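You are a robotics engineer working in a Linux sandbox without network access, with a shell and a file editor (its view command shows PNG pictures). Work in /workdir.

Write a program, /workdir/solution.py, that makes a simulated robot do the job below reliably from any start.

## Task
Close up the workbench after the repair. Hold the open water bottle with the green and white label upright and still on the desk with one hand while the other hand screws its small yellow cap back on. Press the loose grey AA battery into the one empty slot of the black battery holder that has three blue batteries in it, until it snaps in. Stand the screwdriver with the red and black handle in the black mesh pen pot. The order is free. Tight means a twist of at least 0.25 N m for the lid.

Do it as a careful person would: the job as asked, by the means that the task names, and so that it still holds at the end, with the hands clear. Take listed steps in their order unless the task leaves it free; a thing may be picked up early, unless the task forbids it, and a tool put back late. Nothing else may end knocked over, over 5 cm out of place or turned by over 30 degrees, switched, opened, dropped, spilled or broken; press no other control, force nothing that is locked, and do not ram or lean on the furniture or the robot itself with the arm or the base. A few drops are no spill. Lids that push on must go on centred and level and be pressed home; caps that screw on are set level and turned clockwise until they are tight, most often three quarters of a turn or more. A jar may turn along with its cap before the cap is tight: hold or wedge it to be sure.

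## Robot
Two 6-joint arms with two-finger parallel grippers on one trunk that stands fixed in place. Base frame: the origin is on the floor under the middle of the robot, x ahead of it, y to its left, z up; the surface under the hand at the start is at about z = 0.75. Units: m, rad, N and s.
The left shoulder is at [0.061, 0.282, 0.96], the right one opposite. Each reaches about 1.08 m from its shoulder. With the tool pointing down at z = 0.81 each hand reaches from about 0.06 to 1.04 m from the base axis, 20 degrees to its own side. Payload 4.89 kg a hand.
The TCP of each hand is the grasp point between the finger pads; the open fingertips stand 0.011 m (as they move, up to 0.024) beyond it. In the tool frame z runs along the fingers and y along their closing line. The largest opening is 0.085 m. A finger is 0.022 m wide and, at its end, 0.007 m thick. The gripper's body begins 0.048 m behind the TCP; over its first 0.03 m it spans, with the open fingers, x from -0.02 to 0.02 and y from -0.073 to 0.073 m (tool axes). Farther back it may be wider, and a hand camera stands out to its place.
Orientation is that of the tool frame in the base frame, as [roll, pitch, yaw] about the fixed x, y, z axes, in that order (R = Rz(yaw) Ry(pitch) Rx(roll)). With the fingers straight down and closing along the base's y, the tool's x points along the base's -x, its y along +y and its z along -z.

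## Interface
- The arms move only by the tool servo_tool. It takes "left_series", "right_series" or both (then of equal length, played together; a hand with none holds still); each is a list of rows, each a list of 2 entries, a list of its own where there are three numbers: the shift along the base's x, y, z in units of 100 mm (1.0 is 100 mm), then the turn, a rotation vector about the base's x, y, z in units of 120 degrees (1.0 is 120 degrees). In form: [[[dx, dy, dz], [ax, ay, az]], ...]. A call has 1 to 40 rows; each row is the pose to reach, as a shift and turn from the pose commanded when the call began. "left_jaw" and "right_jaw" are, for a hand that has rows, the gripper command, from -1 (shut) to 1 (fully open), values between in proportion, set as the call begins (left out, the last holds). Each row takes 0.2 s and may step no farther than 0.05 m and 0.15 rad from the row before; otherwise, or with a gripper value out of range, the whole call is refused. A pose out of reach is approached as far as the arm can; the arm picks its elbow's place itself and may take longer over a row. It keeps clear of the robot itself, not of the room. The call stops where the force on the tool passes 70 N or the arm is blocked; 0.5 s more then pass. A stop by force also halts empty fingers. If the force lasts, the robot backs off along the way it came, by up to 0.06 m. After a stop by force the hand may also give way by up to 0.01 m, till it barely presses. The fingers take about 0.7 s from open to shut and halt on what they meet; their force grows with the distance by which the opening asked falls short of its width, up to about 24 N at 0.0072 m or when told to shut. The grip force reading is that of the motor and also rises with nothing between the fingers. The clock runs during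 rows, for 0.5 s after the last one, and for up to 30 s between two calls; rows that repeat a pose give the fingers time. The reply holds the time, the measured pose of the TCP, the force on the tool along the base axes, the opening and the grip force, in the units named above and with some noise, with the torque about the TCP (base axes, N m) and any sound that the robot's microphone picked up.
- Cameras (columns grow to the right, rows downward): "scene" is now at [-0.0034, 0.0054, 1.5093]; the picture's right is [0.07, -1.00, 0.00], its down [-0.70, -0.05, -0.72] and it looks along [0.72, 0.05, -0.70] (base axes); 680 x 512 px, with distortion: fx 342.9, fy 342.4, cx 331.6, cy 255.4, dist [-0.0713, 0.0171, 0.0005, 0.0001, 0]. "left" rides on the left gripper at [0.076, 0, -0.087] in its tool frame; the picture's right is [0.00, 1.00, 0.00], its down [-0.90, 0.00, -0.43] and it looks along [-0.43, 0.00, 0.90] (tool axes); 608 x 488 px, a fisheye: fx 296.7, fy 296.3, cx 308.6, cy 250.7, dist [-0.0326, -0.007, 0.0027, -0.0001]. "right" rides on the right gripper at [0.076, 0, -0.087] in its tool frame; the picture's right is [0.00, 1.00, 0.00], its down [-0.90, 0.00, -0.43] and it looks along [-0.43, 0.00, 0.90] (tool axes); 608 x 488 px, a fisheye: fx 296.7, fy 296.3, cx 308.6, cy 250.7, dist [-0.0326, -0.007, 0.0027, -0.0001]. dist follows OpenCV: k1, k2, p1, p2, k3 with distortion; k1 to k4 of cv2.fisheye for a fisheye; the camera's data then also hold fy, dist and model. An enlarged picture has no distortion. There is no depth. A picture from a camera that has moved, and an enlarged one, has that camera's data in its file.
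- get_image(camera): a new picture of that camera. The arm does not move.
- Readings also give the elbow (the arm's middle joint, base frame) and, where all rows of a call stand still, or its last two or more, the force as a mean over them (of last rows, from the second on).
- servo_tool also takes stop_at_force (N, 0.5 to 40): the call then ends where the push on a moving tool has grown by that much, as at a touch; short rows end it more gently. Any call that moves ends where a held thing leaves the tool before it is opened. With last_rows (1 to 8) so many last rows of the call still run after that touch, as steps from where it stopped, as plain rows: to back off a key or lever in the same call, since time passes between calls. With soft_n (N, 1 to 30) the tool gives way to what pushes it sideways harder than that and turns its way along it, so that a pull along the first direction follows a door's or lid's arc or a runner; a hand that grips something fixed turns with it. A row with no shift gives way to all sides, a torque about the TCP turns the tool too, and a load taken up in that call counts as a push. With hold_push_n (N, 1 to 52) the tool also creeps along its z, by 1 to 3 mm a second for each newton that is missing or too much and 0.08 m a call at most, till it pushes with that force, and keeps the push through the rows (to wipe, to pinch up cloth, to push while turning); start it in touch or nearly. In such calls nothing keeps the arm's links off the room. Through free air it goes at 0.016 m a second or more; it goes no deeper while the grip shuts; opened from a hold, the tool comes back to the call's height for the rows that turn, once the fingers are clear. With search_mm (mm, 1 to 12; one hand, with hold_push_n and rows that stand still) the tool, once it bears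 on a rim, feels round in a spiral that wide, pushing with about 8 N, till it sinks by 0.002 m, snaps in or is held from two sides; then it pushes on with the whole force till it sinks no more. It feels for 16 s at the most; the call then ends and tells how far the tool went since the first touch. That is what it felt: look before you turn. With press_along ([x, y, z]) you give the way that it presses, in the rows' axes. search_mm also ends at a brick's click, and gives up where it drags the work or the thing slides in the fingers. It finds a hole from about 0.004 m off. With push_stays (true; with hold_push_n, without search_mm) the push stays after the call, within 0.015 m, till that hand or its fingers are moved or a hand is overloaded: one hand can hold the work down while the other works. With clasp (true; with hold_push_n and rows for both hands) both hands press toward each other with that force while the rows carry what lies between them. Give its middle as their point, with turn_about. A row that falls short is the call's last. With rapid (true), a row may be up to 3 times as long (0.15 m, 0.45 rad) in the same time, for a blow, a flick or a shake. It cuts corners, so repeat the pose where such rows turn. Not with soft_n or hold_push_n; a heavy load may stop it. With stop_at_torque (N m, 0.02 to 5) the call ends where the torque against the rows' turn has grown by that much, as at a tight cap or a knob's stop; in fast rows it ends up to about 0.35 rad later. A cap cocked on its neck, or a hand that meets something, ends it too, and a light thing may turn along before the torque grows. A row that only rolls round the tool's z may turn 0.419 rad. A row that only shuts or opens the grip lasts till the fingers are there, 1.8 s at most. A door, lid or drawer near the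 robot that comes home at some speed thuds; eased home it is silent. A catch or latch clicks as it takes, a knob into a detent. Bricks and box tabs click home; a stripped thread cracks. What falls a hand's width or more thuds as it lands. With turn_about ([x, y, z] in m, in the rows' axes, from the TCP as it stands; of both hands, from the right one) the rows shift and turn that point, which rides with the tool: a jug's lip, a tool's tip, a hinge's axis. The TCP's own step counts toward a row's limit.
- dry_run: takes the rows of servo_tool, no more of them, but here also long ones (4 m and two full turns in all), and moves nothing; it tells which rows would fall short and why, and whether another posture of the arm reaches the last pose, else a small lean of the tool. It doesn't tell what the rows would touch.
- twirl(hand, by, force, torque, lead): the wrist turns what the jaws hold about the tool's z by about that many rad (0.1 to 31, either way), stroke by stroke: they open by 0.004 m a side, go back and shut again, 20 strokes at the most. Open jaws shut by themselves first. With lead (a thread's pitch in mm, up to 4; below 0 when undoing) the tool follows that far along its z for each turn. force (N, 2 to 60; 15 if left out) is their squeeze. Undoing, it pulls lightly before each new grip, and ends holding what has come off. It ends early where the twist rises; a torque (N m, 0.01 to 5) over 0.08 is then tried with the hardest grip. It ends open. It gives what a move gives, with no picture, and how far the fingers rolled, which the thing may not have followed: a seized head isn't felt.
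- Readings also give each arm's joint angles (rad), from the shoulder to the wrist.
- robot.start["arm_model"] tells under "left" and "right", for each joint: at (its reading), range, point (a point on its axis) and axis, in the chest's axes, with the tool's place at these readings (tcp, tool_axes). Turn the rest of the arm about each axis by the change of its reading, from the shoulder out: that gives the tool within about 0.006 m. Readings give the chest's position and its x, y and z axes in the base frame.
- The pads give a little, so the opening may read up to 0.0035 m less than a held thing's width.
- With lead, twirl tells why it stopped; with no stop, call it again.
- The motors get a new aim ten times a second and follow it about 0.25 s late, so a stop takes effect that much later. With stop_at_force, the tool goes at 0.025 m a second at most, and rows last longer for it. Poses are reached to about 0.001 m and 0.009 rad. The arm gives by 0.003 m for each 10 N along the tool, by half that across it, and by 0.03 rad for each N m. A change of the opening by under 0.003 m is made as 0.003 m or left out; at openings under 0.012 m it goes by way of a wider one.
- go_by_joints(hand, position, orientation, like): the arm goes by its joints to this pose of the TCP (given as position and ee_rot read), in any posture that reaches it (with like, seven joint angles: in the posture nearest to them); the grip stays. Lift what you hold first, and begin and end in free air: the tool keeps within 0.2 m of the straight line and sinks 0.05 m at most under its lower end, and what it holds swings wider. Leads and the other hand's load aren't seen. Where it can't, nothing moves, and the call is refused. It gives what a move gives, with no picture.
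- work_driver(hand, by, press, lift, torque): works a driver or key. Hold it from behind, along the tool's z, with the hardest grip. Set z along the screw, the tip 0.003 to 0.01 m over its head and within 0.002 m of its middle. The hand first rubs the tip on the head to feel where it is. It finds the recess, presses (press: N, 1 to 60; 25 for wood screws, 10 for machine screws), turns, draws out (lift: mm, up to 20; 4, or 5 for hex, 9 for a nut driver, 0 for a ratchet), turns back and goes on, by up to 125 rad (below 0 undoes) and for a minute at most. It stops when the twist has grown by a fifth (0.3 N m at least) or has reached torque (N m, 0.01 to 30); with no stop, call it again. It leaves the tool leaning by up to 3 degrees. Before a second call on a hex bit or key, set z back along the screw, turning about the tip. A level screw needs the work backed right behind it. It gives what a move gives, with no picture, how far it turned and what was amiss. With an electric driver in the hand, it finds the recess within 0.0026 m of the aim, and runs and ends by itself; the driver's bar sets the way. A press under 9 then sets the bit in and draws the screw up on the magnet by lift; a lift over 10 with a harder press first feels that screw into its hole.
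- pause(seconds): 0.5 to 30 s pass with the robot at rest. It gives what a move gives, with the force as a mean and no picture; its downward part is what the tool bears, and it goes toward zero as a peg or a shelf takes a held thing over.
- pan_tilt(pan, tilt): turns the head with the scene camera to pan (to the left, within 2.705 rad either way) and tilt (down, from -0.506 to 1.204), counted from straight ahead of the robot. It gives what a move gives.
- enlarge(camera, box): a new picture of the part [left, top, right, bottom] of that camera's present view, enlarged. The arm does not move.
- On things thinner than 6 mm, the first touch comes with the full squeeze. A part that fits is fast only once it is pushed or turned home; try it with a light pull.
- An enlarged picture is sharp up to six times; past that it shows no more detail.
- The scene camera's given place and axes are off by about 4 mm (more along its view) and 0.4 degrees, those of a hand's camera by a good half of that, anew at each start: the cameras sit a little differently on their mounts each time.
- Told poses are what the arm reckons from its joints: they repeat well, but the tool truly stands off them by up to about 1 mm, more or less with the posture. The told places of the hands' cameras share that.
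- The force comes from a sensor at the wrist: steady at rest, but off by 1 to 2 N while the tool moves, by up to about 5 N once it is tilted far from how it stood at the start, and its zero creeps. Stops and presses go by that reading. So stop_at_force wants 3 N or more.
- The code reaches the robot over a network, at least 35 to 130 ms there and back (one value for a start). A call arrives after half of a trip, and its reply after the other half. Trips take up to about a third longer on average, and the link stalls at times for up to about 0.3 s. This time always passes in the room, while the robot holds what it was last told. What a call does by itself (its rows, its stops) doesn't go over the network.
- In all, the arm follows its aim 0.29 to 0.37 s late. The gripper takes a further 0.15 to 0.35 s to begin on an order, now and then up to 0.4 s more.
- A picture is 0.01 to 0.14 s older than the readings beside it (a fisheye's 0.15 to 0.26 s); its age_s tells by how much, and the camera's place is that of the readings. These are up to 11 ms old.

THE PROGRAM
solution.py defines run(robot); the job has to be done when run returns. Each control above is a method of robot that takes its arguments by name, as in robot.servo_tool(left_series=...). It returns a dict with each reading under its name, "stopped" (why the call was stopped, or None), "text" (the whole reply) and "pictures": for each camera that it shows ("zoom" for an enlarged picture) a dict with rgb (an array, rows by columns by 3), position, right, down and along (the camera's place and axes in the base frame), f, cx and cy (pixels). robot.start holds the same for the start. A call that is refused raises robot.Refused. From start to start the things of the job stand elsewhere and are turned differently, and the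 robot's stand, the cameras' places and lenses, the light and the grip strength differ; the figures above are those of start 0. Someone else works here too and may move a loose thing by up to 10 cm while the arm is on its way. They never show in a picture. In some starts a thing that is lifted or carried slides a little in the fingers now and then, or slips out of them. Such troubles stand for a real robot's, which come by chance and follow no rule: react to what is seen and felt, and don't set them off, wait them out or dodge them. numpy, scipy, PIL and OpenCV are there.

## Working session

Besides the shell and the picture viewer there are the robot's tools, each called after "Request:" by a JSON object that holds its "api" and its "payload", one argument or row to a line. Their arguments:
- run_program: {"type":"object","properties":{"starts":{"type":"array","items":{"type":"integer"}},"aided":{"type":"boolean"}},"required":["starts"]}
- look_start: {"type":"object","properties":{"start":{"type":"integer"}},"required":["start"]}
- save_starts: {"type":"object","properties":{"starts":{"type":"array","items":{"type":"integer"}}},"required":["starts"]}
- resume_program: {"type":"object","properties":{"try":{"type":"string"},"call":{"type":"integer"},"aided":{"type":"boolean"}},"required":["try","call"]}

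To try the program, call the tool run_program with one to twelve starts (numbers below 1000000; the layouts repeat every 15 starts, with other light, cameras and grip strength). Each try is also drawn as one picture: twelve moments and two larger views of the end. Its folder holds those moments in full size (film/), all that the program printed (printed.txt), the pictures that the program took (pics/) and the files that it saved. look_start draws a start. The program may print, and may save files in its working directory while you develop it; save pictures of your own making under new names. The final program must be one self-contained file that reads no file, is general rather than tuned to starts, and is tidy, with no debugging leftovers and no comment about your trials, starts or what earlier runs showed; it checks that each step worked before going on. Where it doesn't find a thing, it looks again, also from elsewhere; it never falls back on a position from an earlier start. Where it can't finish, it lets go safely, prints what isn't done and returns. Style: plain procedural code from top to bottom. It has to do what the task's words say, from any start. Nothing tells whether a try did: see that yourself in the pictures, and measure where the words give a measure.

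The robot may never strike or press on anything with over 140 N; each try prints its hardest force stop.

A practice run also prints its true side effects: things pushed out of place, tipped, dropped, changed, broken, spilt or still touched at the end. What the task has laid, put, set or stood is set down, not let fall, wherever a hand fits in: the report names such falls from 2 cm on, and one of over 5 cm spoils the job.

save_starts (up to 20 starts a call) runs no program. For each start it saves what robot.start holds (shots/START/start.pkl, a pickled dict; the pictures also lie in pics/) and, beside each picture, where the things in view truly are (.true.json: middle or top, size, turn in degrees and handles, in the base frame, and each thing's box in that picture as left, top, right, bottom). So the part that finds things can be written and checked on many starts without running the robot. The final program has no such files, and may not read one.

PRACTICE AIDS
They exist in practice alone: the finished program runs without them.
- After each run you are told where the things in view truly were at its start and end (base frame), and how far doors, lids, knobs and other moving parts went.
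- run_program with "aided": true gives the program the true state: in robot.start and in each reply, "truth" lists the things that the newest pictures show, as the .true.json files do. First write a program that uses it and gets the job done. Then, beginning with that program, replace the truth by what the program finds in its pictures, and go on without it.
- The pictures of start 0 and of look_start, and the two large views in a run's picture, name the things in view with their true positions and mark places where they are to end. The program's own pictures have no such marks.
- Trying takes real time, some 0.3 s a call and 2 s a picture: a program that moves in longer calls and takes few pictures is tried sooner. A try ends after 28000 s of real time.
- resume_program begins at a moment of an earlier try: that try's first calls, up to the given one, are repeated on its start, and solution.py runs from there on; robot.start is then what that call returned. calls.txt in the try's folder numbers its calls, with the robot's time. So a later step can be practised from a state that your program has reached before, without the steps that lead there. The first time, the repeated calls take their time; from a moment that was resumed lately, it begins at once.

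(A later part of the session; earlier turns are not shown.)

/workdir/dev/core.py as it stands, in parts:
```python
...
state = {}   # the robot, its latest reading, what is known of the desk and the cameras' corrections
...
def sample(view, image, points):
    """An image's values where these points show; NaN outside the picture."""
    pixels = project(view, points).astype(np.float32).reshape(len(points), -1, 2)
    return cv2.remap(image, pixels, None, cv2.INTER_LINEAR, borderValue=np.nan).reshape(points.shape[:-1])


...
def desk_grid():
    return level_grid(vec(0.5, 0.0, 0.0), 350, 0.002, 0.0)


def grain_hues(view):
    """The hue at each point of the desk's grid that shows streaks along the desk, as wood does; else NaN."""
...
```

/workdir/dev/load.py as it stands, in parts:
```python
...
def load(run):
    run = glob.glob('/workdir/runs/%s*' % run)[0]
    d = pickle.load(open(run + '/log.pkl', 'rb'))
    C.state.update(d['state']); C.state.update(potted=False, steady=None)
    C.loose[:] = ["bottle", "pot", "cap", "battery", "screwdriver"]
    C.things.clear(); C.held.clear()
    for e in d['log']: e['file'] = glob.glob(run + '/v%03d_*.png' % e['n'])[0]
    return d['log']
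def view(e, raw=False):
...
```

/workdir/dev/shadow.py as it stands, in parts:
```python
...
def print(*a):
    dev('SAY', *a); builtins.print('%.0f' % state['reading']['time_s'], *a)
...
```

```bash
cd /workdir && cat dev/shadow.py build.sh dev/win.sh dev/brief.sh dev/mont.py dev/load.py /tmp/w/ed.py /tmp/w/r1.py
```

```text
# ---- development only: logs against the truth, never used for control
import pickle, builtins, time, sys, traceback
LOG = []
def dev(*a):
    with open('dev.txt', 'a') as f:
        builtins.print('%6.1f' % state['reading']['time_s'], *a, file=f)
def print(*a):
    dev('SAY', *a); builtins.print('%.0f' % state['reading']['time_s'], *a)
NAMES = {'bottle': 'water bottle', 'cap': 'lid', 'pot': 'pen pot', 'screwdriver': 'cross-head screwdriver', 'battery': 'AA battery', 'holder': "spare holder's second slot"}
TRUE = {}
def mm(v): return np.round(np.asarray(v) * 1000, 1)
_command = command
def command(name, **arguments):
    reply = _command(name, **arguments)
    if 'truth' in reply and reply.get('pictures'):
        state['truth'] = reply['truth']
        for key, full in NAMES.items():
            ts = [t for t in reply['truth'] if t['name'] == full]
            hand = [h for h in held if held[h]['name'] == key]
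            was = carried(hand[0])['at'] if hand else np.array(TRUE[key]['centre']) if key in TRUE else None
            if key == 'battery':
                ts = [t for t in ts if (t['centre'][2] < 0.7585 and t['centre'][1] > -0.3) or was is not None and np.linalg.norm(np.array(t['centre']) - was) < 0.013]
            if ts:
                t = min(ts, key=lambda t: np.linalg.norm(np.array(t['centre']) - was) if was is not None else 0)
                if key in TRUE and key not in [h['name'] for h in held.values()] and np.linalg.norm(np.array(t['centre']) - TRUE[key]['centre']) > 0.006:
                    dev('TRUE MOVE', key, TRUE[key]['centre'], 'seen at %.0f' % TRUE[key]['t'], '->', t['centre'], t['yaw'], t['tilt'])
                TRUE[key] = dict(t, t=state['reading']['time_s'], n=state.get('n', 0) + 1)
        state['n'] = state.get('n', 0) + 1
    if 'left_position' in reply:
        notes = [l for l in reply['text'].split('\n') if not l.startswith(('left', 'right', 'chest', 'head', 'time_s'))]
        if notes or reply['stopped']:
            dev('   ', name, [n[:90] for n in notes])
    return reply
def fresh(name):
    return TRUE[name] if name in TRUE and TRUE[name]['n'] == state['n'] else None
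_enlarged = enlarged
def enlarged(camera, middle, half):
    view = _enlarged(camera, middle, half)
    callers = [f.name for f in traceback.extract_stack()][::-1]
    tag = [c for c in callers if c not in ('enlarged', 'hand_view', 'head_view', '_close_view')][0].strip('_<>')
    view['n'] = len(LOG)
    LOG.append(dict(tag=tag, callers=callers[:7], view={k: v for k, v in view.items() if k != 'rgb'}, truth=state.get('truth'), true={k: dict(v) for k, v in TRUE.items()},
                    poses={h: pose(h) for h in HANDS}, opening={h: float(reading(h, 'opening')) for h in HANDS}, time=state['reading']['time_s'], n=len(LOG), finds=[],
                    held={h: {k: v for k, v in x.items() if k != 'view'} for h, x in held.items()}))
    cv2.imwrite('v%03d_%s.png' % (len(LOG) - 1, tag), view['rgb'][:, :, ::-1])
    return view
_detect = detect
def detect(view, name, middle, reach, look=None):
    sure, thing = _detect(view, name, middle, reach, look)
    if look is None: return sure, thing
    e = LOG[view['n']]; t = e['true'].get(name)
    e['finds'].append(dict(name=name, look=look, middle=middle, reach=reach, sure=sure, **thing))
    if reach < 0.2 and sure > 0 or sure > 0.9:
        err = mm((thing['at'] - t['centre'])[:2]) if t else None
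        ang = (np.degrees(bearing(thing['axis'])) - t['yaw'] + 180 * (name == 'screwdriver') + 180) % 360 - 180 if t and look in TURNS else 0
        dev('find v%d' % view['n'], view['camera'][0], look, 'reach %.3f sure %.2f' % (reach, sure), 'err', err, '%.1f' % ang, *(('tilt', t['tilt']) if t and name == 'cap' else ()))
    return sure, thing
_matches = matches
def matches(view, look, *a):
    found = _matches(view, look, *a)
    if look == 'hollow': dev('hollow v%d %.2f' % (view['n'], found[0][0]), 'tilt', TRUE['cap']['tilt'])
    return found
_follow = follow
def follow(hand):
    _follow(hand)
    h = held[hand]; t = fresh(h['name']); c = carried(hand); p, fr = pose(hand)
    dev('follow v%d' % (len(LOG) - 1), h['name'], 'slid', mm(h['at'] - h['first']['at']), '%.1f deg roll %.0f q %.2f' % (*np.degrees(state['slide'][0][2:]), state['slide'][1]),
        'elev %.1f' % np.degrees(np.arcsin(c['axis'][2])), *(('err', mm(fr.T @ (c['at'] - t['centre'])), 'tilt', t['tilt'], 'at', t['centre']) if t else ()))
_slide_between = slide_between
def slide_between(*a):
    state['slide'] = _slide_between(*a)
    return state['slide']
def logged(name, show):
    inner = globals()[name]
    def outer(*a, **k):
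        result = inner(*a, **k)
        dev(name, show(result, *a))
        return result
    outer.__name__ = name
    globals()[name] = outer
logged('fit_mount', lambda r, *a: (mm(LENS_AXES @ r[:3]), np.round(np.degrees(r[3:]), 2)))
logged('grain_matches', lambda r, *a: len(r))
logged('map_desk', lambda r, *a: (round(state['back'], 3), np.round(state['strip'], 2), len(state['bare']), {k: np.round(v, 2) for k, v in state['cast'].items()}))
logged('touch_top', lambda r, *a: mm(r))
logged('rim_darkness', lambda r, *a: round(r, 2))
logged('red_over_pot', lambda r, *a: r)
logged('tighten', lambda r, h: (r, reading(h, 'torque'), reading(h, 'force')))
logged('feel_towards', lambda r, h, p: (r, mm(pose(h)[0] - p), 'tip', mm(tips(h)), 'held', mm(carried(h)['at'][2] - 0.75) if h in held else None))
logged('press_home', lambda r, h: mm(tips(h) - 0.012))
for _name in ('plan_grasp', 'plan_hold', 'plan_pot', 'plan_rest'):
    logged(_name, lambda r, h, *a: (h, 'room %.3f' % r[1], np.round(r[2][0][1][:, 2], 2) if r[2] else None, np.round(r[2][0][1][:, 0], 2) if r[2] else None))
for _name in ('survey', 'cap_bottle', 'fit_battery', 'stand_screwdriver', 'put_down'):
    logged(_name, lambda r, *a: 'DONE cpu %.0f' % time.process_time())
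_run = run
def run(robot):
    for camera in ('left', 'right', 'scene'):
        if camera not in (robot.start.get('pictures') or {}):
            robot.start['pictures'] = dict(robot.start.get('pictures') or {}, **robot.get_image(camera=camera)['pictures'])
    try:
        _run(robot)
    finally:
        pickle.dump(dict(log=LOG, state={k: v for k, v in state.items() if k in ('mount', 'cast', 'back', 'strip', 'bare', 'desk')}), open('log.pkl', 'wb'))
#!/bin/sh
cd /workdir
cat dev/p1_base.py dev/p2_cam.py dev/p3_see.py dev/p3_track.py dev/p3_look.py dev/p4_jobs.py > dev/core.py
if [ "$1" = final ]; then cp dev/core.py solution.py; else cat dev/core.py dev/shadow.py $2 > solution.py; fi
python -m py_compile solution.py && wc -l solution.py
#!/bin/sh
# win.sh run from to : the shadow log between two times
awk -v a=$2 -v b=$3 '$1>=a && $1<=b' runs/$1/dev.txt | grep -v -E "grain_m|force on the tool changed" | sed -e 's/np.float64//g; s/array//g; s/  */ /g; s/stopped: stopped in//' | cut -c1-${4:-135}
#!/bin/sh
# the lines of a shadow log that matter
grep -v -E "grain_matches|plan_|DONE|force on the tool changed" $1/dev.txt | awk '!/find v/ || ($9+0<1.0 && $7+0<0.2 && $5!="bottle" && $5!="pot")' | sed -e 's/np.float64//g; s/array//g; s/  */ /g' | cut -c1-${2:-130}
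import sys, glob, cv2, numpy as np
# mont.py size cols run:n,n,n ...
size, cols = int(sys.argv[1]), int(sys.argv[2]); ims=[]
for a in sys.argv[3:]:
    run, ns = a.split(':')
    for n in ns.split(','):
        f = glob.glob('/workdir/runs/%s/v%03d_*.png' % (run, int(n)))[0]
        im = cv2.resize(cv2.imread(f), (size, size), interpolation=cv2.INTER_AREA)
        cv2.putText(im, run[-8:]+':'+n, (3, 14), 0, 0.45, (255, 255, 255), 1); ims.append(im)
while len(ims) % cols: ims.append(ims[0]*0)
cv2.imwrite('/tmp/w/a.png', np.vstack([np.hstack(ims[i:i+cols]) for i in range(0, len(ims), cols)]))
# offline helper: load a shadow run's views into the core module
import pickle, sys, glob, cv2, numpy as np
sys.path.insert(0, '/workdir/dev')
import core as C
def load(run):
    run = glob.glob('/workdir/runs/%s*' % run)[0]
    d = pickle.load(open(run + '/log.pkl', 'rb'))
    C.state.update(d['state']); C.state.update(potted=False, steady=None)
    C.loose[:] = ["bottle", "pot", "cap", "battery", "screwdriver"]
    C.things.clear(); C.held.clear()
    for e in d['log']: e['file'] = glob.glob(run + '/v%03d_*.png' % e['n'])[0]
    return d['log']
def view(e, raw=False):
    v = dict(e['view'], rgb=cv2.imread(e['file'])[:, :, ::-1].copy())
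    v.pop('colours', None)
    cam = v['camera']
    if cam == 'scene': return v
    p, fr = e['poses'][cam]
    v = dict(v, eye=p + fr @ C.LENS_PLACE, axes=fr @ C.LENS_AXES)
    return v if raw else C.mounted(v, C.state['mount'][cam])
def sub(path, old, new, count=1):
    path='/workdir/dev/'+path
    s=open(path).read(); assert s.count(old)>=1, (path, old); open(path,'w').write(s.replace(old,new,count))
def swap(path, start, end, new):
    path='/workdir/dev/'+path
    s=open(path).read(); a=s.index(start); b=s.index(end,a+1) if end else len(s)
    open(path,'w').write(s[:a]+new+s[b:])
import sys; sys.path.insert(0,'/workdir/dev')
from load import *
from scipy.spatial.transform import Rotation
L=load('020_start37'); e=L[29]
def setr(e):
    C.state['reading']={}
    for h in C.HANDS:
        C.state['reading'].update({h+'_position':e['poses'][h][0],h+'_ee_rot':Rotation.from_matrix(e['poses'][h][1]).as_euler('xyz'),h+'_opening':e['opening'][h]})
setr(e); C.held.update(e['held'])
C.things.update(bottle=dict(at=C.vec(.297,.179,.95),axis=C.UP),pot=dict(at=C.vec(.369,-.453,.8),axis=C.UP),screwdriver=dict(at=C.vec(.28,-.195,.76),axis=C.vec(-1,0,0)))
print(np.round(np.array(C.state['bare'])[:,:2],2).tolist())
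w,room,poses=C.plan_rest('left'); print(room,np.round(poses[0][0],3))
j,c=C.arm_posture('left',*poses[0]); print(np.round(j,2)); print(np.round(c,3))
```

```bash
cd /workdir && ls runs/020_start37 | grep -v '^v[0-9]' ; ls runs/020_start37/film; cat runs/020_start37/printed.txt; sh dev/win.sh 020_start37 200 330 170; ls runs | tail -30
```

```text
calls.txt
dev.txt
film
film.png
log.pkl
pics
printed.txt
solution.py
00_0s.png
01_28s.png
02_54s.png
03_98s.png
04_124s.png
05_160s.png
06_221s.png
07_281s.png
08_353s.png
09_438s.png
10_550s.png
11_694s.png
343 Could not yet fit the battery: the left hand fell short.
517 Could not yet fit the battery: row 1 steps farther than a row can; nothing moved.
573 Could not yet fit the battery: row 1 steps farther than a row can; nothing moved.
630 Could not yet fit the battery: the left hand fell short.
686 Could not yet fit the battery: the left hand fell short.
694 Not done: fit the battery.
 220.7 twirl ['fingers rolled: 3.927', 'strokes: 4', 'stopped: the twist at the wrist rose to the torque asked for']
 234.3 tighten (True, ([0.01, 0.05, 0.34]), ([0.6, 0. , 0.6]))
 244.5 feel_towards (True, ([0. , 0. , 9.3]), 'tip', (216.8), 'held', None)
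 244.5 touch_top 216.8
 246.3 cap_bottle DONE cpu 38
 271.8 find v24 l holder reach 0.270 sure 2.36 err [0.8 0.2] -0.3
 285.2 TRUE MOVE cap [0.296, 0.178, 0.988] seen at 162 -> [0.296, 0.179, 0.96] 33.0 0
 285.2 find v25 l capped reach 0.010 sure 2.05 err [0.2 0. ] 0.0
 285.2 find v25 l battery reach 0.010 sure 2.06 err [0.4 0.6] 0.0
 285.2 plan_grasp ('left', 'room 0.013', ([ 0. , -0.87, -0.5 ]), ([ 0. , -0.5 , 0.87]))
 295.7 find v26 l battery reach 0.008 sure 1.37 err [-0.6 1. ] -0.8
 299.7 find v27 l battery reach 0.008 sure 1.44 err [-0.2 0.4] 0.0
 302.9 feel_towards (False, ([-0.1, 0.1, 0.2]), 'tip', (2.1), 'held', None)
 306.4 follow v29 battery slid [ 0. 0. -0.1] -0.1 deg roll 0 q 0.96 elev -0.1 err [-0.4 0.6 0. ] tilt 1 at [0.371, 0.18, 0.782]
 306.4 plan_rest ('left', 'room 0.018', ([-0. , -0.87, -0.5 ]), ([-0. , -0.5 , 0.87]))
011_start8
012_start8
013_start8
014_start7
015_start17
015_start18
015_start19
015_start20
015_start22
015_start25
015_start28
016_start0
017_start0
018_start0
018_start2
018_start7
018_start9
019_start0
020_start31
020_start33
020_start34
020_start35
020_start36
020_start37
020_start38
020_start40
020_start41
020_start42
020_start43
020_start44
```

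```bash
cd /workdir && python - <<'E'
import pickle,numpy as np
d=pickle.load(open('shots/0/start.pkl','rb'))
print(d['arm_model'])
print(d.keys())
E
```

```text
{'left': {'at': [-0.00628, 0.19356, 0.0, 1.383, 1.5769, 1.56957, -0.00663], 'range': [[-2.96706, 2.96706], [-1.65806, 1.95477], [0.0, 0.0], [0.03491, 2.86234], [-1.15192, 4.76475], [-2.96706, 2.96706], [-3.05433, 3.05433]], 'point': [[0.06, 0.42, 0.0], [0.0609, 0.282, 0.0], [0.0609, 0.282, 0.0], [0.1418, 0.4135, 0.4171], [0.5338, 0.4159, 0.4148], [0.5346, 0.2889, 0.4148], [0.6346, 0.2894, 0.3149]], 'axis': [[0.0, 0.0, -1.0], [-0.0062, 1.0, 0.0], [0.0, 0.0, 0.0], [-0.0062, 1.0, 0.0], [0.0062, -1.0, 0.0], [1.0, 0.0062, 0.0004], [-0.0004, 0.0012, 1.0]], 'slides': [False, False, False, False, False, False, False], 'tcp': [0.6347, 0.2893, 0.1728], 'tool_axes': [[-1.0, 0.0004, -0.0004], [0.0004, 1.0, -0.0012], [0.0004, -0.0012, -1.0]]}, 'right': {'at': [0.25709, 0.09128, 0.0, 1.53868, 1.62996, 1.5708, 0.25744], 'range': [[-2.96706, 2.96706], [-1.65806, 1.95477], [0.0, 0.0], [0.03491, 2.86234], [-1.15192, 4.76475], [-2.96706, 2.96706], [-3.05433, 3.05433]], 'point': [[0.06, -0.42, 0.0], [0.0249, -0.2865, 0.0], [0.0249, -0.2865, 0.0], [0.0957, -0.4034, 0.4232], [0.4742, -0.3039, 0.4001], [0.4419, -0.1811, 0.4001], [0.5386, -0.1556, 0.3001]], 'axis': [[0.0, 0.0, 1.0], [-0.2542, 0.9671, 0.0], [0.0, 0.0, 0.0], [-0.2542, 0.9671, 0.0], [0.2542, -0.9671, 0.0], [-0.9671, -0.2542, 0.0], [0.0, 0.0, -1.0]], 'slides': [False, False, False, False, False, False, False], 'tcp': [0.5386, -0.1556, 0.158], 'tool_axes': [[-1.0, 0.0003, 0.0], [0.0003, 1.0, 0.0], [0.0, 0.0, -1.0]]}}
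dict_keys(['stopped', 'text', 'time_s', 'left_position', 'left_ee_rot', 'left_force', 'left_torque', 'left_opening', 'left_grip_force', 'left_joint angles', 'left_elbow', 'right_position', 'right_ee_rot', 'right_force', 'right_torque', 'right_opening', 'right_grip_force', 'right_joint angles', 'right_elbow', 'chest position', 'chest axes', 'head pan, tilt', 'pictures', 'arm_model'])
```

```bash
cd /workdir && sh dev/win.sh 020_start37 300 460 230; sed -n 1,400p runs/020_start37/calls.txt | awk '$0 ~ /./' | tail -70 | head -40 | cut -c1-220; python /tmp/w/r1.py
```

```text
 302.9 feel_towards (False, ([-0.1, 0.1, 0.2]), 'tip', (2.1), 'held', None)
 306.4 follow v29 battery slid [ 0. 0. -0.1] -0.1 deg roll 0 q 0.96 elev -0.1 err [-0.4 0.6 0. ] tilt 1 at [0.371, 0.18, 0.782]
 306.4 plan_rest ('left', 'room 0.018', ([-0. , -0.87, -0.5 ]), ([-0. , -0.5 , 0.87]))
 332.0 servo_tool ['the left forearm leant on something, up to 78 N', 'hardest press of base, trunk or arm so far: 76 N', 'stops so far: 1', 'stopped in row 21 (left hand): the arm was blocked (forearm on something outside); the c
 332.0 feel_towards (True, ([ 0.7, -0.8, 24.9]), 'tip', (11.4), 'held', (17.4))
 333.5 servo_tool ['the left forearm leant on something, up to 28 N', 'hardest press of base, trunk or arm so far: 76 N', 'stops so far: 1']
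 334.9 servo_tool ['the left forearm leant on something, up to 24 N', 'hardest press of base, trunk or arm so far: 76 N', 'stops so far: 1']
 336.8 servo_tool ['the left forearm leant on something, up to 22 N', 'hardest press of base, trunk or arm so far: 76 N', 'stops so far: 1']
 336.8 put_down DONE cpu 51
 338.1 servo_tool ['hardest press of base, trunk or arm so far: 76 N', 'stops so far: 1']
 343.4 servo_tool ['hardest press of base, trunk or arm so far: 76 N', 'stops so far: 1']
 343.4 SAY Could not yet fit the battery: the left hand fell short.
 349.7 servo_tool ['hardest press of base, trunk or arm so far: 76 N', 'stops so far: 1']
 353.1 servo_tool ['hardest press of base, trunk or arm so far: 76 N', 'stops so far: 1']
 354.6 servo_tool ['hardest press of base, trunk or arm so far: 76 N', 'stops so far: 1']
 357.7 servo_tool ['hardest press of base, trunk or arm so far: 76 N', 'stops so far: 1']
 360.9 servo_tool ['hardest press of base, trunk or arm so far: 76 N', 'stops so far: 1']
 363.4 servo_tool ['hardest press of base, trunk or arm so far: 76 N', 'stops so far: 1']
 369.2 servo_tool ['hardest press of base, trunk or arm so far: 76 N', 'stops so far: 1']
 373.7 servo_tool ['hardest press of base, trunk or arm so far: 76 N', 'stops so far: 1']
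 377.1 servo_tool ['hardest press of base, trunk or arm so far: 76 N', 'stops so far: 1']
 381.0 servo_tool ['hardest press of base, trunk or arm so far: 76 N', 'stops so far: 1']
 383.8 servo_tool ['hardest press of base, trunk or arm so far: 76 N', 'stops so far: 1']
 383.8 find v30 l capped reach 0.270 sure 2.24 err [ 0.5 -0.5] 0.0
 383.8 find v31 l screwdriver reach 0.270 sure 1.01 err [ 1.4 -0.8] 0.8
 383.8 find v32 l screwdriver reach 0.270 sure 1.32 err [1.8 0.2] 1.7
 383.8 find v33 r pot reach 0.270 sure 1.75 err [1. 0.4] 0.0
 383.8 find v33 r battery reach 0.270 sure 2.22 err [ -90.2 -550.4] -0.8
 383.8 find v34 r screwdriver reach 0.270 sure 2.27 err [2. 1.] 0.8
 383.8 plan_grasp ('left', 'room 0.030', ([-0.26, -0. , -0.97]), ([-0.97, -0.01, 0.26]))
 383.8 plan_pot ('left', 'room 0.030', ([ 0.32, -0.83, -0.45]), ([-0.09, 0.45, -0.89]))
 383.8 plan_grasp ('right', 'room 0.030', ([-0.26, -0. , -0.97]), ([-0.97, -0.01, 0.26]))
 383.8 plan_pot ('right', 'room 0.030', ([ 0.57, 0.68, -0.46]), ([-0.31, -0.34, -0.89]))
 415.4 servo_tool ['hardest press of base, trunk or arm so far: 76 N', 'stops so far: 1']
 418.5 servo_tool ['hardest press of base, trunk or arm so far: 76 N', 'stops so far: 1']
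 418.5 find v36 r pot reach 0.010 sure 1.49 err [-1.6 3. ] 0.0
 418.5 find v36 r battery reach 0.010 sure 1.95 err [ -90.6 -549.4] -0.8
 418.5 find v36 r screwdriver reach 0.010 sure 1.78 err [2. 1.2] 1.7
 418.5 plan_grasp ('right', 'room 0.030', ([-0.26, -0.01, -0.97]), ([-0.97, -0.03, 0.26]))
 425.1 servo_tool ['hardest press of base, trunk or arm so far: 76 N', 'stops so far: 1']
 425.1 find v37 r screwdriver reach 0.008 sure 1.43 err [1.6 1.4] 1.7
 429.5 servo_tool ['hardest press of base, trunk or arm so far: 76 N', 'stops so far: 1']
 429.5 find v38 r screwdriver reach 0.008 sure 1.45 err [2.8 1.6] 1.7
 433.1 servo_tool ['hardest press of base, trunk or arm so far: 76 N', 'stops so far: 1']
 434.1 servo_tool ['hardest press of base, trunk or arm so far: 76 N', 'stops so far: 1']
 435.2 servo_tool ['hardest press of base, trunk or arm so far: 76 N', 'stops so far: 1']
 436.4 servo_tool ['hardest press of base, trunk or arm so far: 76 N', 'stops so far: 1']
 436.4 feel_towards (False, ([0. , 0.6, 0.3]), 'tip', (4.3), 'held', None)
 437.9 servo_tool ['hardest press of base, trunk or arm so far: 76 N', 'stops so far: 1']
 439.7 servo_tool ['hardest press of base, trunk or arm so far: 76 N', 'stops so far: 1']
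 439.7 follow v40 screwdriver slid [ 0.3 0. -0.6] 0.7 deg roll -0 q 0.99 elev 0.7 err [-2.2 0.1 -1. ] tilt 0 at [0.28, -0.193, 0.785]
 448.7 servo_tool ['hardest press of base, trunk or arm so far: 76 N', 'stops so far: 1']
 448.7 find v41 r battery reach 0.010 sure 2.11 err [ -90. -549.4] -0.8
 448.7 find v41 r pot reach 0.010 sure 0.89 err [-2. 0.6] 0.0
 448.7 find v41 r pot reach 0.140 sure 0.89 err [-2. 0.6] 0.0
 448.7 find v42 r pot reach 0.008 sure 0.98 err [1. 0.9] 0.0
 448.7 follow v43 screwdriver slid [ 0.1 0. -0.8] 0.1 deg roll -1 q 0.88 elev -14.8 err [-2.4 -0.8 -1.7] tilt 15 at [0.32, -0.432, 1.076]
 448.7 plan_pot ('right', 'room 0.030', ([ 0.57, 0.68, -0.46]), ([-0.31, -0.34, -0.89]))
 459.6 servo_tool ['hardest press of base, trunk or arm so far: 76 N', 'stops so far: 1']
180 476.5 s enlarge
181 482.4 s servo_tool
182 482.4 s enlarge
183 484.1 s servo_tool
184 485.7 s servo_tool
185 487.8 s servo_tool
186 487.8 s enlarge
187 493.6 s servo_tool
188 496.1 s servo_tool
189 502.4 s servo_tool
190 508.6 s servo_tool
191 509.7 s servo_tool
192 510.7 s servo_tool
193 516.8 s servo_tool
194 522.5 s servo_tool
195 524.0 s servo_tool
196 527.1 s servo_tool
197 527.1 s enlarge
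198 530.3 s servo_tool
199 530.3 s enlarge
200 532.8 s servo_tool
201 532.9 s enlarge
202 538.6 s servo_tool
203 543.1 s servo_tool
204 543.1 s enlarge
205 546.5 s servo_tool
206 546.5 s enlarge
207 550.4 s servo_tool
208 550.5 s enlarge
209 553.4 s servo_tool
210 567.3 s servo_tool
211 573.3 s servo_tool
212 579.1 s servo_tool
213 580.5 s servo_tool
214 583.6 s servo_tool
215 583.6 s enlarge
216 586.8 s servo_tool
217 586.8 s enlarge
218 589.3 s servo_tool
219 589.4 s enlarge
[[0.28, -0.7], [0.31, -0.7], [0.34, -0.7], [0.37, -0.7], [0.4, -0.7], [0.34, -0.67], [0.37, -0.67], [0.4, -0.67], [0.37, -0.64], [0.4, -0.64], [0.37, -0.61], [0.4, -0.61], [0.34, -0.58], [0.4, -0.58], [0.25, -0.43], [0.25, -0.4], [0.25, -0.37], [0.28, -0.37], [0.25, -0.34], [0.28, -0.34], [0.31, -0.34], [0.25, -0.31], [0.28, -0.31], [0.31, -0.31], [0.34, -0.31], [0.37, -0.31], [0.25, -0.28], [0.28, -0.28], [0.31, -0.28], [0.34, -0.28], [0.37, -0.28], [0.4, -0.28], [0.4, -0.25], [0.4, -0.13], [0.4, -0.1], [0.4, -0.07], [0.4, -0.04], [0.25, 0.02], [0.37, 0.02], [0.31, 0.05], [0.34, 0.05], [0.37, 0.05], [0.34, 0.08], [0.37, 0.08]]
0.01867275518238032 [ 0.28  -0.343  0.773]
[0.97 1.05 1.69 3.7  1.05 2.81]
[[ 0.06   0.42   0.96 ]
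 [-0.051  0.343  0.96 ]
 [ 0.159  0.04   1.172]
 [ 0.27   0.117  1.172]
 [ 0.358 -0.01   0.812]
 [ 0.247 -0.087  0.812]
 [ 0.28  -0.133  0.894]]
```

View /workdir/runs/020_start37/film.png

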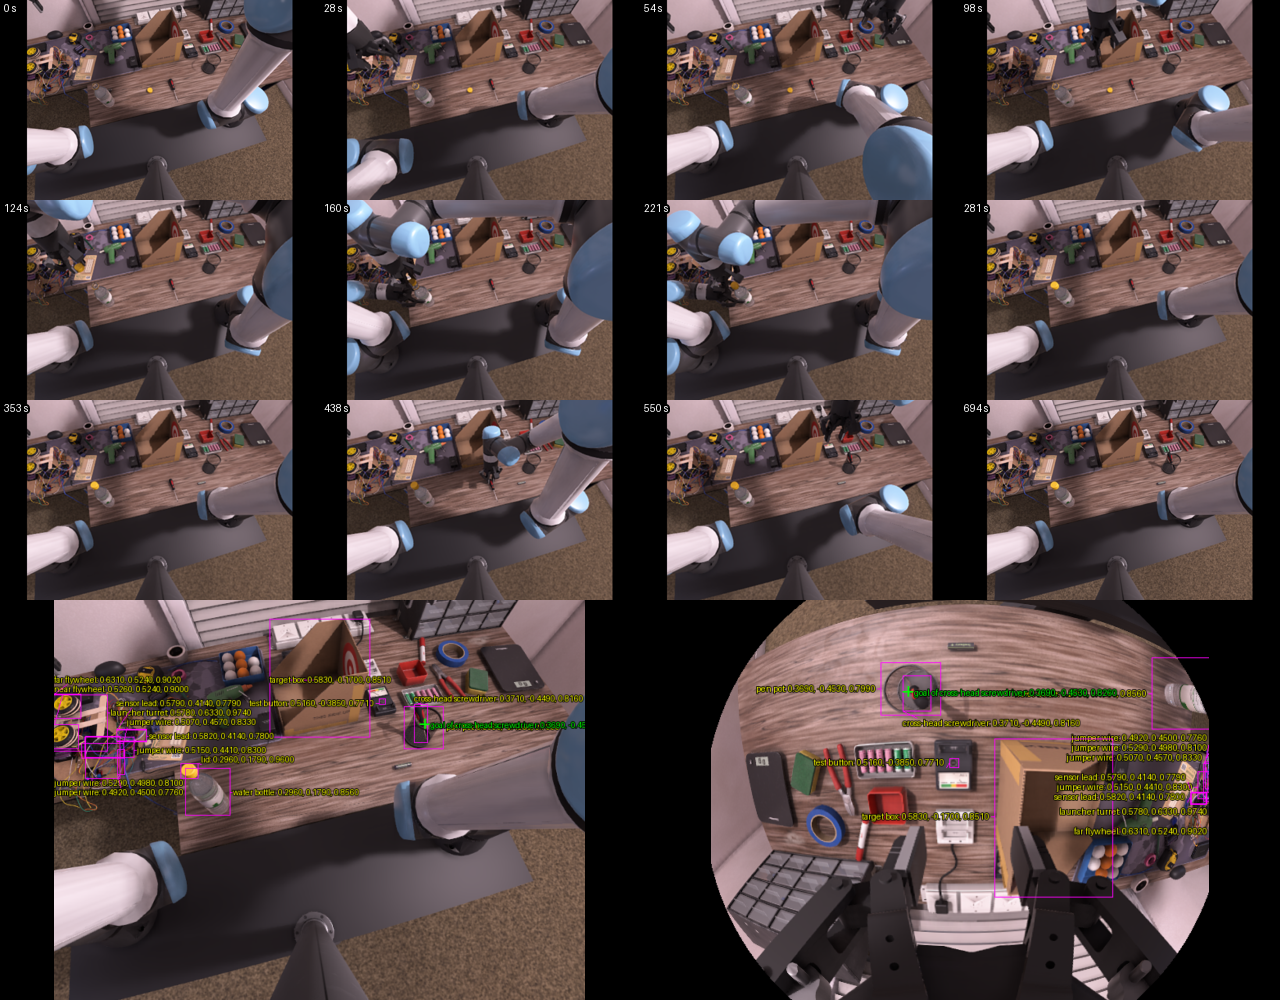

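```bash
cd /workdir && cat > /tmp/w/wood.py <<'E'
import sys; sys.path.insert(0,'/workdir/dev')
from load import *
ims=[]
for run in sys.argv[1:]:
    L=load(run)
    views=[view(e) for e in L if e['tag']=='look_down'][:10]
    grid=C.desk_grid()
    row=[]
    for vs in (views[:4],views):
        seen=np.sum([np.isfinite(C.sample(v,np.float32(v['rgb'][...,1]),grid)) for v in vs],axis=0)
        cnt=np.sum([np.linalg.norm(C.grain_hues(v)-C.WOOD,axis=2)<0.1 for v in vs],axis=0)
        wood=cnt/np.maximum(seen,1)
        im=np.dstack([wood*255]*3).astype(np.uint8)
        for s in C.state['bare']:
            cv2.circle(im,(int((s[0]+0.2)/0.002),int((s[1]+0.7)/0.002)),3,(0,0,255),-1)
        row.append(im[::-1,170:470].transpose(1,0,2)[::-1][::2,::2])
    ims.append(np.hstack(row))
ims=[np.hstack(ims[i:i+2]) for i in range(0,len(ims),2)]
cv2.imwrite('/tmp/w/a.png',np.vstack(ims))
E
python /tmp/w/wood.py 020_start31 020_start33 020_start34 020_start35 020_start36 020_start37 020_start38 020_start40 020_start41 020_start42 020_start43 020_start44
```

```text
(no output)
```

View /tmp/w/a.png

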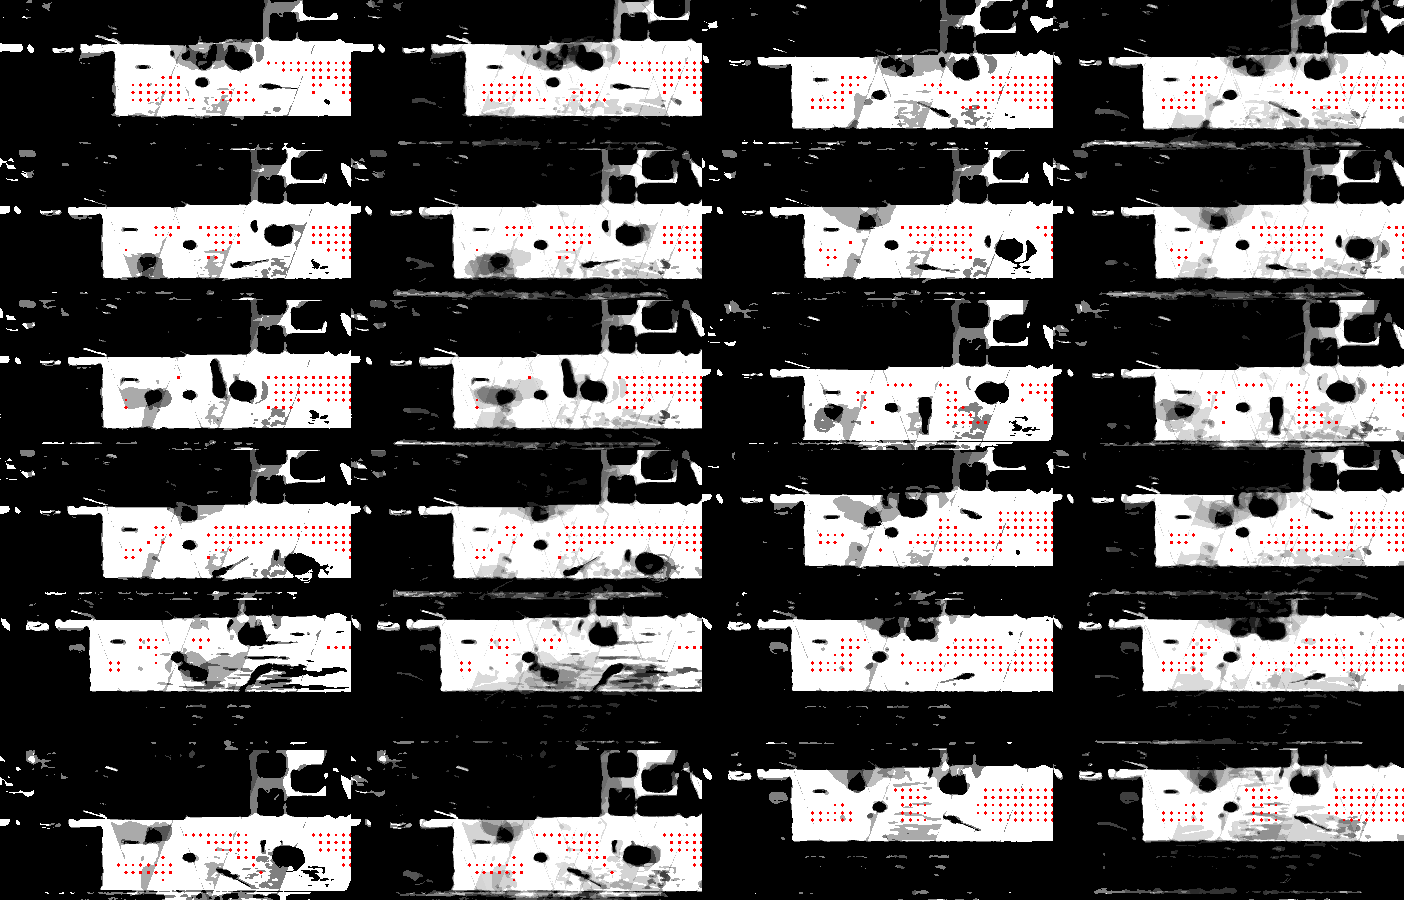

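```bash
cd /workdir && cat > /tmp/w/share.py <<'E'
import sys,glob,os; sys.path.insert(0,'/workdir/dev')
from load import *
OFF={1:(-.1,-.1),3:(-.15,0),4:(-.15,-.05),5:(-.15,-.05),6:(-.15,-.05),8:(-.15,-.05),7:(-.2,-.05),9:(-.2,-.05),13:(-.2,-.05),10:(-.1,-.05)}
for run in sys.argv[1:]:
    run=os.path.basename(run)
    L=load(run); ox,oy=OFF.get(int(run.split('start')[1])%15,(0,0))
    vs=[view(e,True) for e in L if e['tag']=='look_down'][:4]
    grid=C.desk_grid()
    seen=np.sum([np.isfinite(C.sample(v,np.float32(v['rgb'][...,1]),grid)) for v in vs],axis=0)
    H=[np.linalg.norm(C.grain_hues(v)-C.WOOD,axis=2) for v in vs]
    for thr in (0.1,0.15):
        wood=np.sum([h<thr for h in H],axis=0)/np.maximum(seen,1)
        share=wood.sum(axis=0)/np.maximum((seen>0).sum(axis=0),250)
        xs=grid[0,:,0]-ox
        f=np.convolve(share,np.ones(51),'same').argmax(); lev=np.median(share[max(f-25,0):f+26])
        ins=(xs>0.41)&(xs<0.65); beh=(xs>0.675)&(xs<0.72); fr=(xs<0.38)&(xs>0.36)
        print(run if thr==0.1 else '', thr,'full %.2f lev %.2f  min inside %.2f  behind max %.2f min %.2f front %.2f'%(xs[f],lev,share[ins].min()/lev,share[beh].max()/lev,share[beh].min()/lev,share[fr].max()/lev),end=' |')
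    print()
E
python /tmp/w/share.py runs/020_* runs/018_*
```

```text
020_start31 0.1 full 0.43 lev 0.65  min inside 0.73  behind max 0.45 min 0.01 front 0.95 | 0.15 full 0.43 lev 0.67  min inside 0.75  behind max 0.49 min 0.08 front 0.93 |
020_start33 0.1 full 0.52 lev 0.71  min inside 0.79  behind max 0.15 min 0.01 front 0.26 | 0.15 full 0.52 lev 0.72  min inside 0.77  behind max 0.34 min 0.03 front 0.48 |
020_start34 0.1 full 0.61 lev 0.70  min inside 0.74  behind max 0.23 min 0.02 front 0.08 | 0.15 full 0.62 lev 0.71  min inside 0.79  behind max 0.39 min 0.03 front 0.32 |
020_start35 0.1 full 0.61 lev 0.65  min inside 0.85  behind max 0.26 min 0.02 front 0.79 | 0.15 full 0.61 lev 0.67  min inside 0.84  behind max 0.42 min 0.03 front 0.80 |
020_start36 0.1 full 0.61 lev 0.68  min inside 0.69  behind max 0.15 min 0.01 front 0.87 | 0.15 full 0.61 lev 0.69  min inside 0.67  behind max 0.33 min 0.03 front 0.88 |
020_start37 0.1 full 0.61 lev 0.69  min inside 0.76  behind max 0.10 min 0.02 front 0.83 | 0.15 full 0.61 lev 0.70  min inside 0.81  behind max 0.22 min 0.07 front 1.00 |
020_start38 0.1 full 0.61 lev 0.69  min inside 0.76  behind max 0.16 min 0.01 front 0.69 | 0.15 full 0.61 lev 0.70  min inside 0.80  behind max 0.27 min 0.02 front 0.76 |
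020_start40 0.1 full 0.48 lev 0.68  min inside 0.73  behind max 0.12 min 0.01 front 0.75 | 0.15 full 0.44 lev 0.69  min inside 0.77  behind max 0.22 min 0.10 front 0.83 |
020_start41 0.1 full 0.61 lev 0.66  min inside 0.57  behind max 0.44 min 0.01 front 0.96 | 0.15 full 0.61 lev 0.67  min inside 0.72  behind max 0.51 min 0.07 front 1.00 |
020_start42 0.1 full 0.52 lev 0.72  min inside 0.80  behind max 0.12 min 0.01 front 0.97 | 0.15 full 0.52 lev 0.73  min inside 0.80  behind max 0.27 min 0.04 front 0.96 |
020_start43 0.1 full 0.61 lev 0.62  min inside 0.88  behind max 0.20 min 0.02 front 0.90 | 0.15 full 0.61 lev 0.62  min inside 0.90  behind max 0.33 min 0.08 front 1.03 |
020_start44 0.1 full 0.52 lev 0.71  min inside 0.80  behind max 0.17 min 0.02 front 0.96 | 0.15 full 0.52 lev 0.72  min inside 0.82  behind max 0.30 min 0.05 front 0.97 |
018_start0 0.1 full 0.44 lev 0.74  min inside 0.76  behind max 0.35 min 0.03 front 0.82 | 0.15 full 0.44 lev 0.74  min inside 0.77  behind max 0.40 min 0.04 front 0.83 |
018_start2 0.1 full 0.43 lev 0.74  min inside 0.78  behind max 0.12 min 0.02 front 0.93 | 0.15 full 0.43 lev 0.74  min inside 0.78  behind max 0.29 min 0.05 front 0.93 |
018_start7 0.1 full 0.61 lev 0.69  min inside 0.74  behind max 0.10 min 0.01 front 0.81 | 0.15 full 0.62 lev 0.70  min inside 0.79  behind max 0.22 min 0.06 front 0.96 |
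018_start9 0.1 full 0.61 lev 0.70  min inside 0.73  behind max 0.25 min 0.02 front 0.68 | 0.15 full 0.61 lev 0.71  min inside 0.77  behind max 0.52 min 0.05 front 0.80 |
```

```bash
cd /workdir && echo ==31; sh dev/win.sh 020_start31 100 260; echo ==38; sh dev/win.sh 020_start38 365 410; echo ==33;  sh dev/win.sh 020_start33 360 470; echo ==41; sh dev/win.sh 020_start41 345 480
```

```text
==31
 101.6 find v12 r cap reach 0.008 sure 1.51 err [-0.1 0.4] 0.0 tilt 0
 105.9 find v13 r cap reach 0.008 sure 1.37 err [2.4 0.4] 0.0 tilt 0
 109.8 feel_towards (False, ([ 0.6, 0.6, -0.1]), 'tip', (4.8), 'held', None)
 113.4 follow v15 cap slid [-0.1 0. 0.3] -0.2 deg roll -0 q 0.93 elev 89.8 err [-2.1 -0.4 1.4] tilt 0 at [0.41, -0.109, 0.782]
 120.1 find v16 r battery reach 0.010 sure 2.01 err [-0.6 1.6] 0.0
 120.1 find v16 r pot reach 0.010 sure 1.73 err [-0.9 2.4] 0.0
 120.1 find v16 r bottle reach 0.010 sure 1.95 err [-1.1 0.2] 0.0
 120.1 find v17 r bottle reach 0.008 sure 1.89 err [-1.5 0.2] 0.0
 120.1 plan_hold ('left', 'room 0.030', ([ 0.6 , -0.72, -0.36]), ([-0.23, 0.27, -0.93]))
 131.0 find v18 r bottle reach 0.008 sure 1.81 err [-0.4 0.8] 0.0
 133.5 find v19 r bottle reach 0.008 sure 1.79 err [-0.4 0.8] 0.0
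 137.6 feel_towards (False, ([ 0.4, -0.3, -0.5]), 'tip', (95.2), 'held', None)
 145.1 find v20 r bottle reach 0.008 sure 1.22 err [-1.5 0.1] 0.0
 145.1 SAY Could not yet cap the bottle: the cap has shifted too far in the fingers.
 145.1 plan_rest ('right', 'room 0.026', ([ 0. , 0.34, -0.94]), ([-0. , -0.94, -0.34]))
 161.4 feel_towards (True, ([ 0.2, -0.1, 15. ]), 'tip', (2.5), 'held', (6.4))
 166.2 put_down DONE cpu 32
 189.2 TRUE MOVE cap [0.476, -0.116, 1.028] seen at 145 -> [0.341, -0.193, 0.756] 0.0 0
 209.3 find v22 l battery reach 0.270 sure 2.01 err [0. 0.2] 0.0
 209.3 find v23 l bottle reach 0.270 sure 3.46 err [-1.1 1.4] 0.0
 209.3 find v23 l wheel reach 0.270 sure 1.06 err [233. 73.4] 2.5 tilt 0
 209.3 find v24 l pot reach 0.270 sure 1.76 err [-1. 1.2] 0.0
 209.3 find v24 l cap reach 0.270 sure 1.40 err [0.4 0.4] 0.0 tilt 0
 209.3 find v24 l wheel reach 0.270 sure 0.99 err [-0.8 -0.5] 65.8 tilt 0
 209.3 find v25 r screwdriver reach 0.270 sure 2.59 err [1.4 3.8] -0.8
 209.3 find v26 r cap reach 0.270 sure 1.62 err [-0.5 0.5] 0.0 tilt 0
 209.3 find v27 r cap reach 0.270 sure 1.57 err [0.1 1.3] 0.0 tilt 0
 242.9 find v28 l holder reach 0.270 sure 2.75 err [ 0.4 -0. ] -0.3
 257.5 find v29 l bottle reach 0.010 sure 3.30 err [-0.2 1.8] 0.0
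 257.5 find v29 l battery reach 0.010 sure 1.98 err [0. 0.6] 0.0
 257.5 plan_grasp ('left', 'room 0.030', ([ 0., 0., -1.]), ([-0., 1., 0.]))
==38
 372.2 find v36 r capped reach 0.140 sure 0.13 err [ -98. -138.8] 0.0
 372.2 find v36 r pot reach 0.010 sure 2.07 err [0. 3.6] 0.0
 372.2 find v36 r screwdriver reach 0.010 sure 2.49 err [-0.4 4.6] -1.6
 372.2 plan_grasp ('right', 'room 0.014', ([ 0., 0., -1.]), ([ 0.48, -0.88, 0. ]))
 380.8 find v37 r screwdriver reach 0.008 sure 1.94 err [-1.2 1.8] -1.7
 385.5 find v38 r screwdriver reach 0.008 sure 2.26 err [-2.4 4. ] -1.7
 390.9 feel_towards (False, ([-0.1, -0.4, -0.5]), 'tip', (3.7), 'held', None)
 394.4 follow v40 screwdriver slid [ 0.1 0. -0.3] 0.3 deg roll -0 q 0.98 elev 0.3 err [-4.5 0.3 0. ] tilt 0 at [0.277, -0.225, 0.785]
 404.3 find v41 r pot reach 0.010 sure 0.84 err [-0.6 -1.8] 0.0
 404.3 find v41 r pot reach 0.140 sure 0.84 err [-0.6 -1.8] 0.0
 404.3 find v42 r pot reach 0.008 sure 0.90 err [-0.6 -2. ] 0.0
 404.3 SAY Could not yet stand the screwdriver in the pot: the screwdriver has shifted too far in the fingers.
==33
 362.7 plan_grasp ('left', 'room 0.029', ([ 0.1 , 0.24, -0.97]), ([0.38, 0.89, 0.26]))
 362.7 plan_pot ('left', 'room 0.022', ([ 0.78, -0.43, -0.46]), ([-0.37, 0.28, -0.89]))
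 362.7 plan_grasp ('right', 'room 0.030', ([-0.18, 0.08, -0.98]), ([0.4 , 0.92, 0. ]))
 362.7 plan_pot ('right', 'room 0.020', ([ 0.33, 0.92, -0.21]), ([-0. , -0.22, -0.98]))
 370.5 find v35 l capped reach 0.010 sure 2.09 err [5.3 2.7] 0.0
 370.5 find v35 l pot reach 0.010 sure 0.45 err [-1.6 -7. ] 0.0
 370.5 find v35 l pot reach 0.140 sure 0.45 err [-1.6 -7. ] 0.0
 370.5 find v35 l screwdriver reach 0.010 sure 2.37 err [-0. 0.2] -0.3
 370.5 plan_grasp ('left', 'room 0.029', ([ 0.1 , 0.24, -0.97]), ([0.38, 0.89, 0.26]))
 379.1 find v36 l screwdriver reach 0.008 sure 1.93 err [0.2 0.4] -0.3
 383.9 find v37 l screwdriver reach 0.008 sure 2.07 err [-0.4 -0.6] -0.3
 391.8 feel_towards (False, ([-0.1, 0.2, -0.5]), 'tip', (3.5), 'held', None)
 395.3 follow v39 screwdriver slid [ 0.1 0. -0.3] 0.2 deg roll -0 q 0.99 elev 0.2 err [-0.8 -0.7 -0.3] tilt 0 at [0.304, -0.224, 0.785]
 395.3 SAY Could not yet stand the screwdriver in the pot: the left hand cannot get over the desk there.
 403.1 plan_rest ('left', 'room 0.030', ([-0. , -0.26, -0.97]), ([-0. , -0.97, 0.26]))
 419.7 feel_towards (True, ([-0.2, -0.3, 15.1]), 'tip', (1.9), 'held', (9.7))
 425.2 put_down DONE cpu 69
 440.2 TRUE MOVE screwdriver [0.304, -0.224, 0.785] seen at 395 -> [0.31, -0.342, 0.759] 90.0 0
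 466.9 find v41 l capped reach 0.270 sure 2.00 err [ 1.4 -2.7] 0.0
 466.9 find v42 l screwdriver reach 0.270 sure 1.71 err [0. 8.4] -0.8
 466.9 find v44 r pot reach 0.270 sure 1.33 err [-3.5 -1.1] 0.0
 466.9 find v45 r pot reach 0.270 sure 1.40 err [-2.6 1.5] 0.0
 466.9 plan_grasp ('left', 'room 0.030', ([-0.01, -0.64, -0.77]), ([-0.01, -0.77, 0.64]))
 466.9 plan_pot ('left', 'room 0.030', ([ 0.66, -0.24, -0.71]), ([-0.55, 0.49, -0.68]))
 466.9 plan_grasp ('right', 'room 0.029', ([-0.01, -0.64, -0.77]), ([-0.01, -0.77, 0.64]))
 466.9 plan_pot ('right', 'room 0.030', ([ 0.49, -0.44, -0.76]), ([-0.41, 0.65, -0.64]))
==41
 345.4 plan_grasp ('left', 'room 0.014', ([ 0.14, 0.14, -0.98]), ([-0.72, 0.7 , 0. ]))
 345.4 plan_pot ('left', 'room 0.010', ([-0. , -0.99, -0.16]), ([ 0.15, 0.15, -0.98]))
 345.4 plan_grasp ('right', 'room 0.006', ([-0.46, 0.45, -0.77]), ([-0.55, 0.53, 0.64]))
 345.4 plan_pot ('right', 'room 0.030', ([ 0.6 , -0.13, -0.79]), ([-0.79, 0.11, -0.61]))
 349.3 find v35 r capped reach 0.140 sure 0.53 err [ 3.5 -30. ] 0.0
 349.3 find v35 r pot reach 0.010 sure 1.02 err [-4.9 0.2] 0.0
 349.3 find v35 r screwdriver reach 0.010 sure 1.58 err [0. 0.2] 1.7
 349.3 plan_grasp ('right', 'room 0.020', ([ 0., 0., -1.]), ([-0.73, 0.69, 0. ]))
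 355.5 find v36 r screwdriver reach 0.008 sure 1.24 err [0.6 0.4] 0.8
 360.2 find v37 r screwdriver reach 0.008 sure 1.95 err [ 0.6 -0. ] 0.0
 367.6 feel_towards (False, ([-0.5, -0.1, -0.5]), 'tip', (3.8), 'held', None)
 371.0 follow v39 screwdriver slid [ 0.3 0. -0.5] 0.4 deg roll -0 q 0.99 elev 0.4 err [-0.6 0.1 -0.7] tilt 0 at [0.433, -0.322, 0.784]
 379.0 find v40 r capped reach 0.140 sure 0.03 err [ 58.8 -81.7] 0.0
 379.0 find v40 r pot reach 0.010 sure 0.59 err [-2.5 2.8] 0.0
 379.0 find v40 r pot reach 0.140 sure 0.59 err [-2.5 2.8] 0.0
 379.0 find v41 r pot reach 0.008 sure 0.64 err [-1.9 2.8] 0.0
 379.0 find v42 r pot reach 0.010 sure 0.60 err [-2.3 2.8] 0.0
 379.0 find v42 r pot reach 0.140 sure 0.60 err [-2.3 2.8] 0.0
 379.0 SAY Could not yet stand the screwdriver in the pot: the pot is no longer there.
 382.3 plan_rest ('right', 'room 0.030', ([ 0., 0., -1.]), ([0., 1., 0.]))
 393.6 feel_towards (True, ([-0.1, -0.5, 16.1]), 'tip', (2.9), 'held', (10.7))
 398.1 put_down DONE cpu 72
 405.0 TRUE MOVE screwdriver [0.547, -0.275, 1.093] seen at 379 -> [0.551, -0.61, 0.759] -91.0 0
 427.0 find v45 l capped reach 0.270 sure 1.65 err [-0.8 0.8] 0.0
 427.0 find v45 l pot reach 0.270 sure 1.83 err [-0.6 2.5] 0.0
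 427.0 find v46 r capped reach 0.270 sure 0.92 err [ 139.4 -274.6] 0.0
 427.0 find v46 r screwdriver reach 0.270 sure 2.23 err [-1.2 -0.6] 0.2
 427.0 find v47 r capped reach 0.270 sure 0.92 err [ 138.9 -447.8] 0.0
 427.0 find v48 r capped reach 0.270 sure 2.16 err [ 0.1 -0.3] 0.0
 427.0 plan_grasp ('left', 'room -1.000', ([ 0.01, 0.64, -0.77]), ([0.01, 0.77, 0.64]))
 427.0 plan_pot ('left', 'room 0.028', ([-0.12, -0.72, -0.69]), ([ 0.39, 0.6 , -0.7 ]))
 427.0 plan_grasp ('right', 'room 0.030', ([ 0.01, 0.64, -0.77]), ([0.01, 0.77, 0.64]))
 427.0 plan_pot ('right', 'room 0.030', ([ 0.6 , -0.13, -0.79]), ([-0.79, 0.11, -0.61]))
 454.7 find v49 r screwdriver reach 0.010 sure 2.26 err [-0.6 0. ] 0.2
 454.7 plan_grasp ('right', 'room 0.030', ([ 0.01, 0.64, -0.77]), ([0.01, 0.77, 0.64]))
 462.9 find v50 r screwdriver reach 0.008 sure 2.01 err [1. 1.4] 1.0
 467.4 find v51 r screwdriver reach 0.008 sure 1.82 err [ 1. -0.2] 0.2
 474.6 feel_towards (False, ([-0.3, 0.2, 0.2]), 'tip', (3.4), 'held', None)
 478.2 follow v53 screwdriver slid [-0. 0. 0.] -0.0 deg roll 0 q 0.99 elev -0.1 err [-0.4 0.5 0.3] tilt 0 at [0.551, -0.61, 0.785]
```

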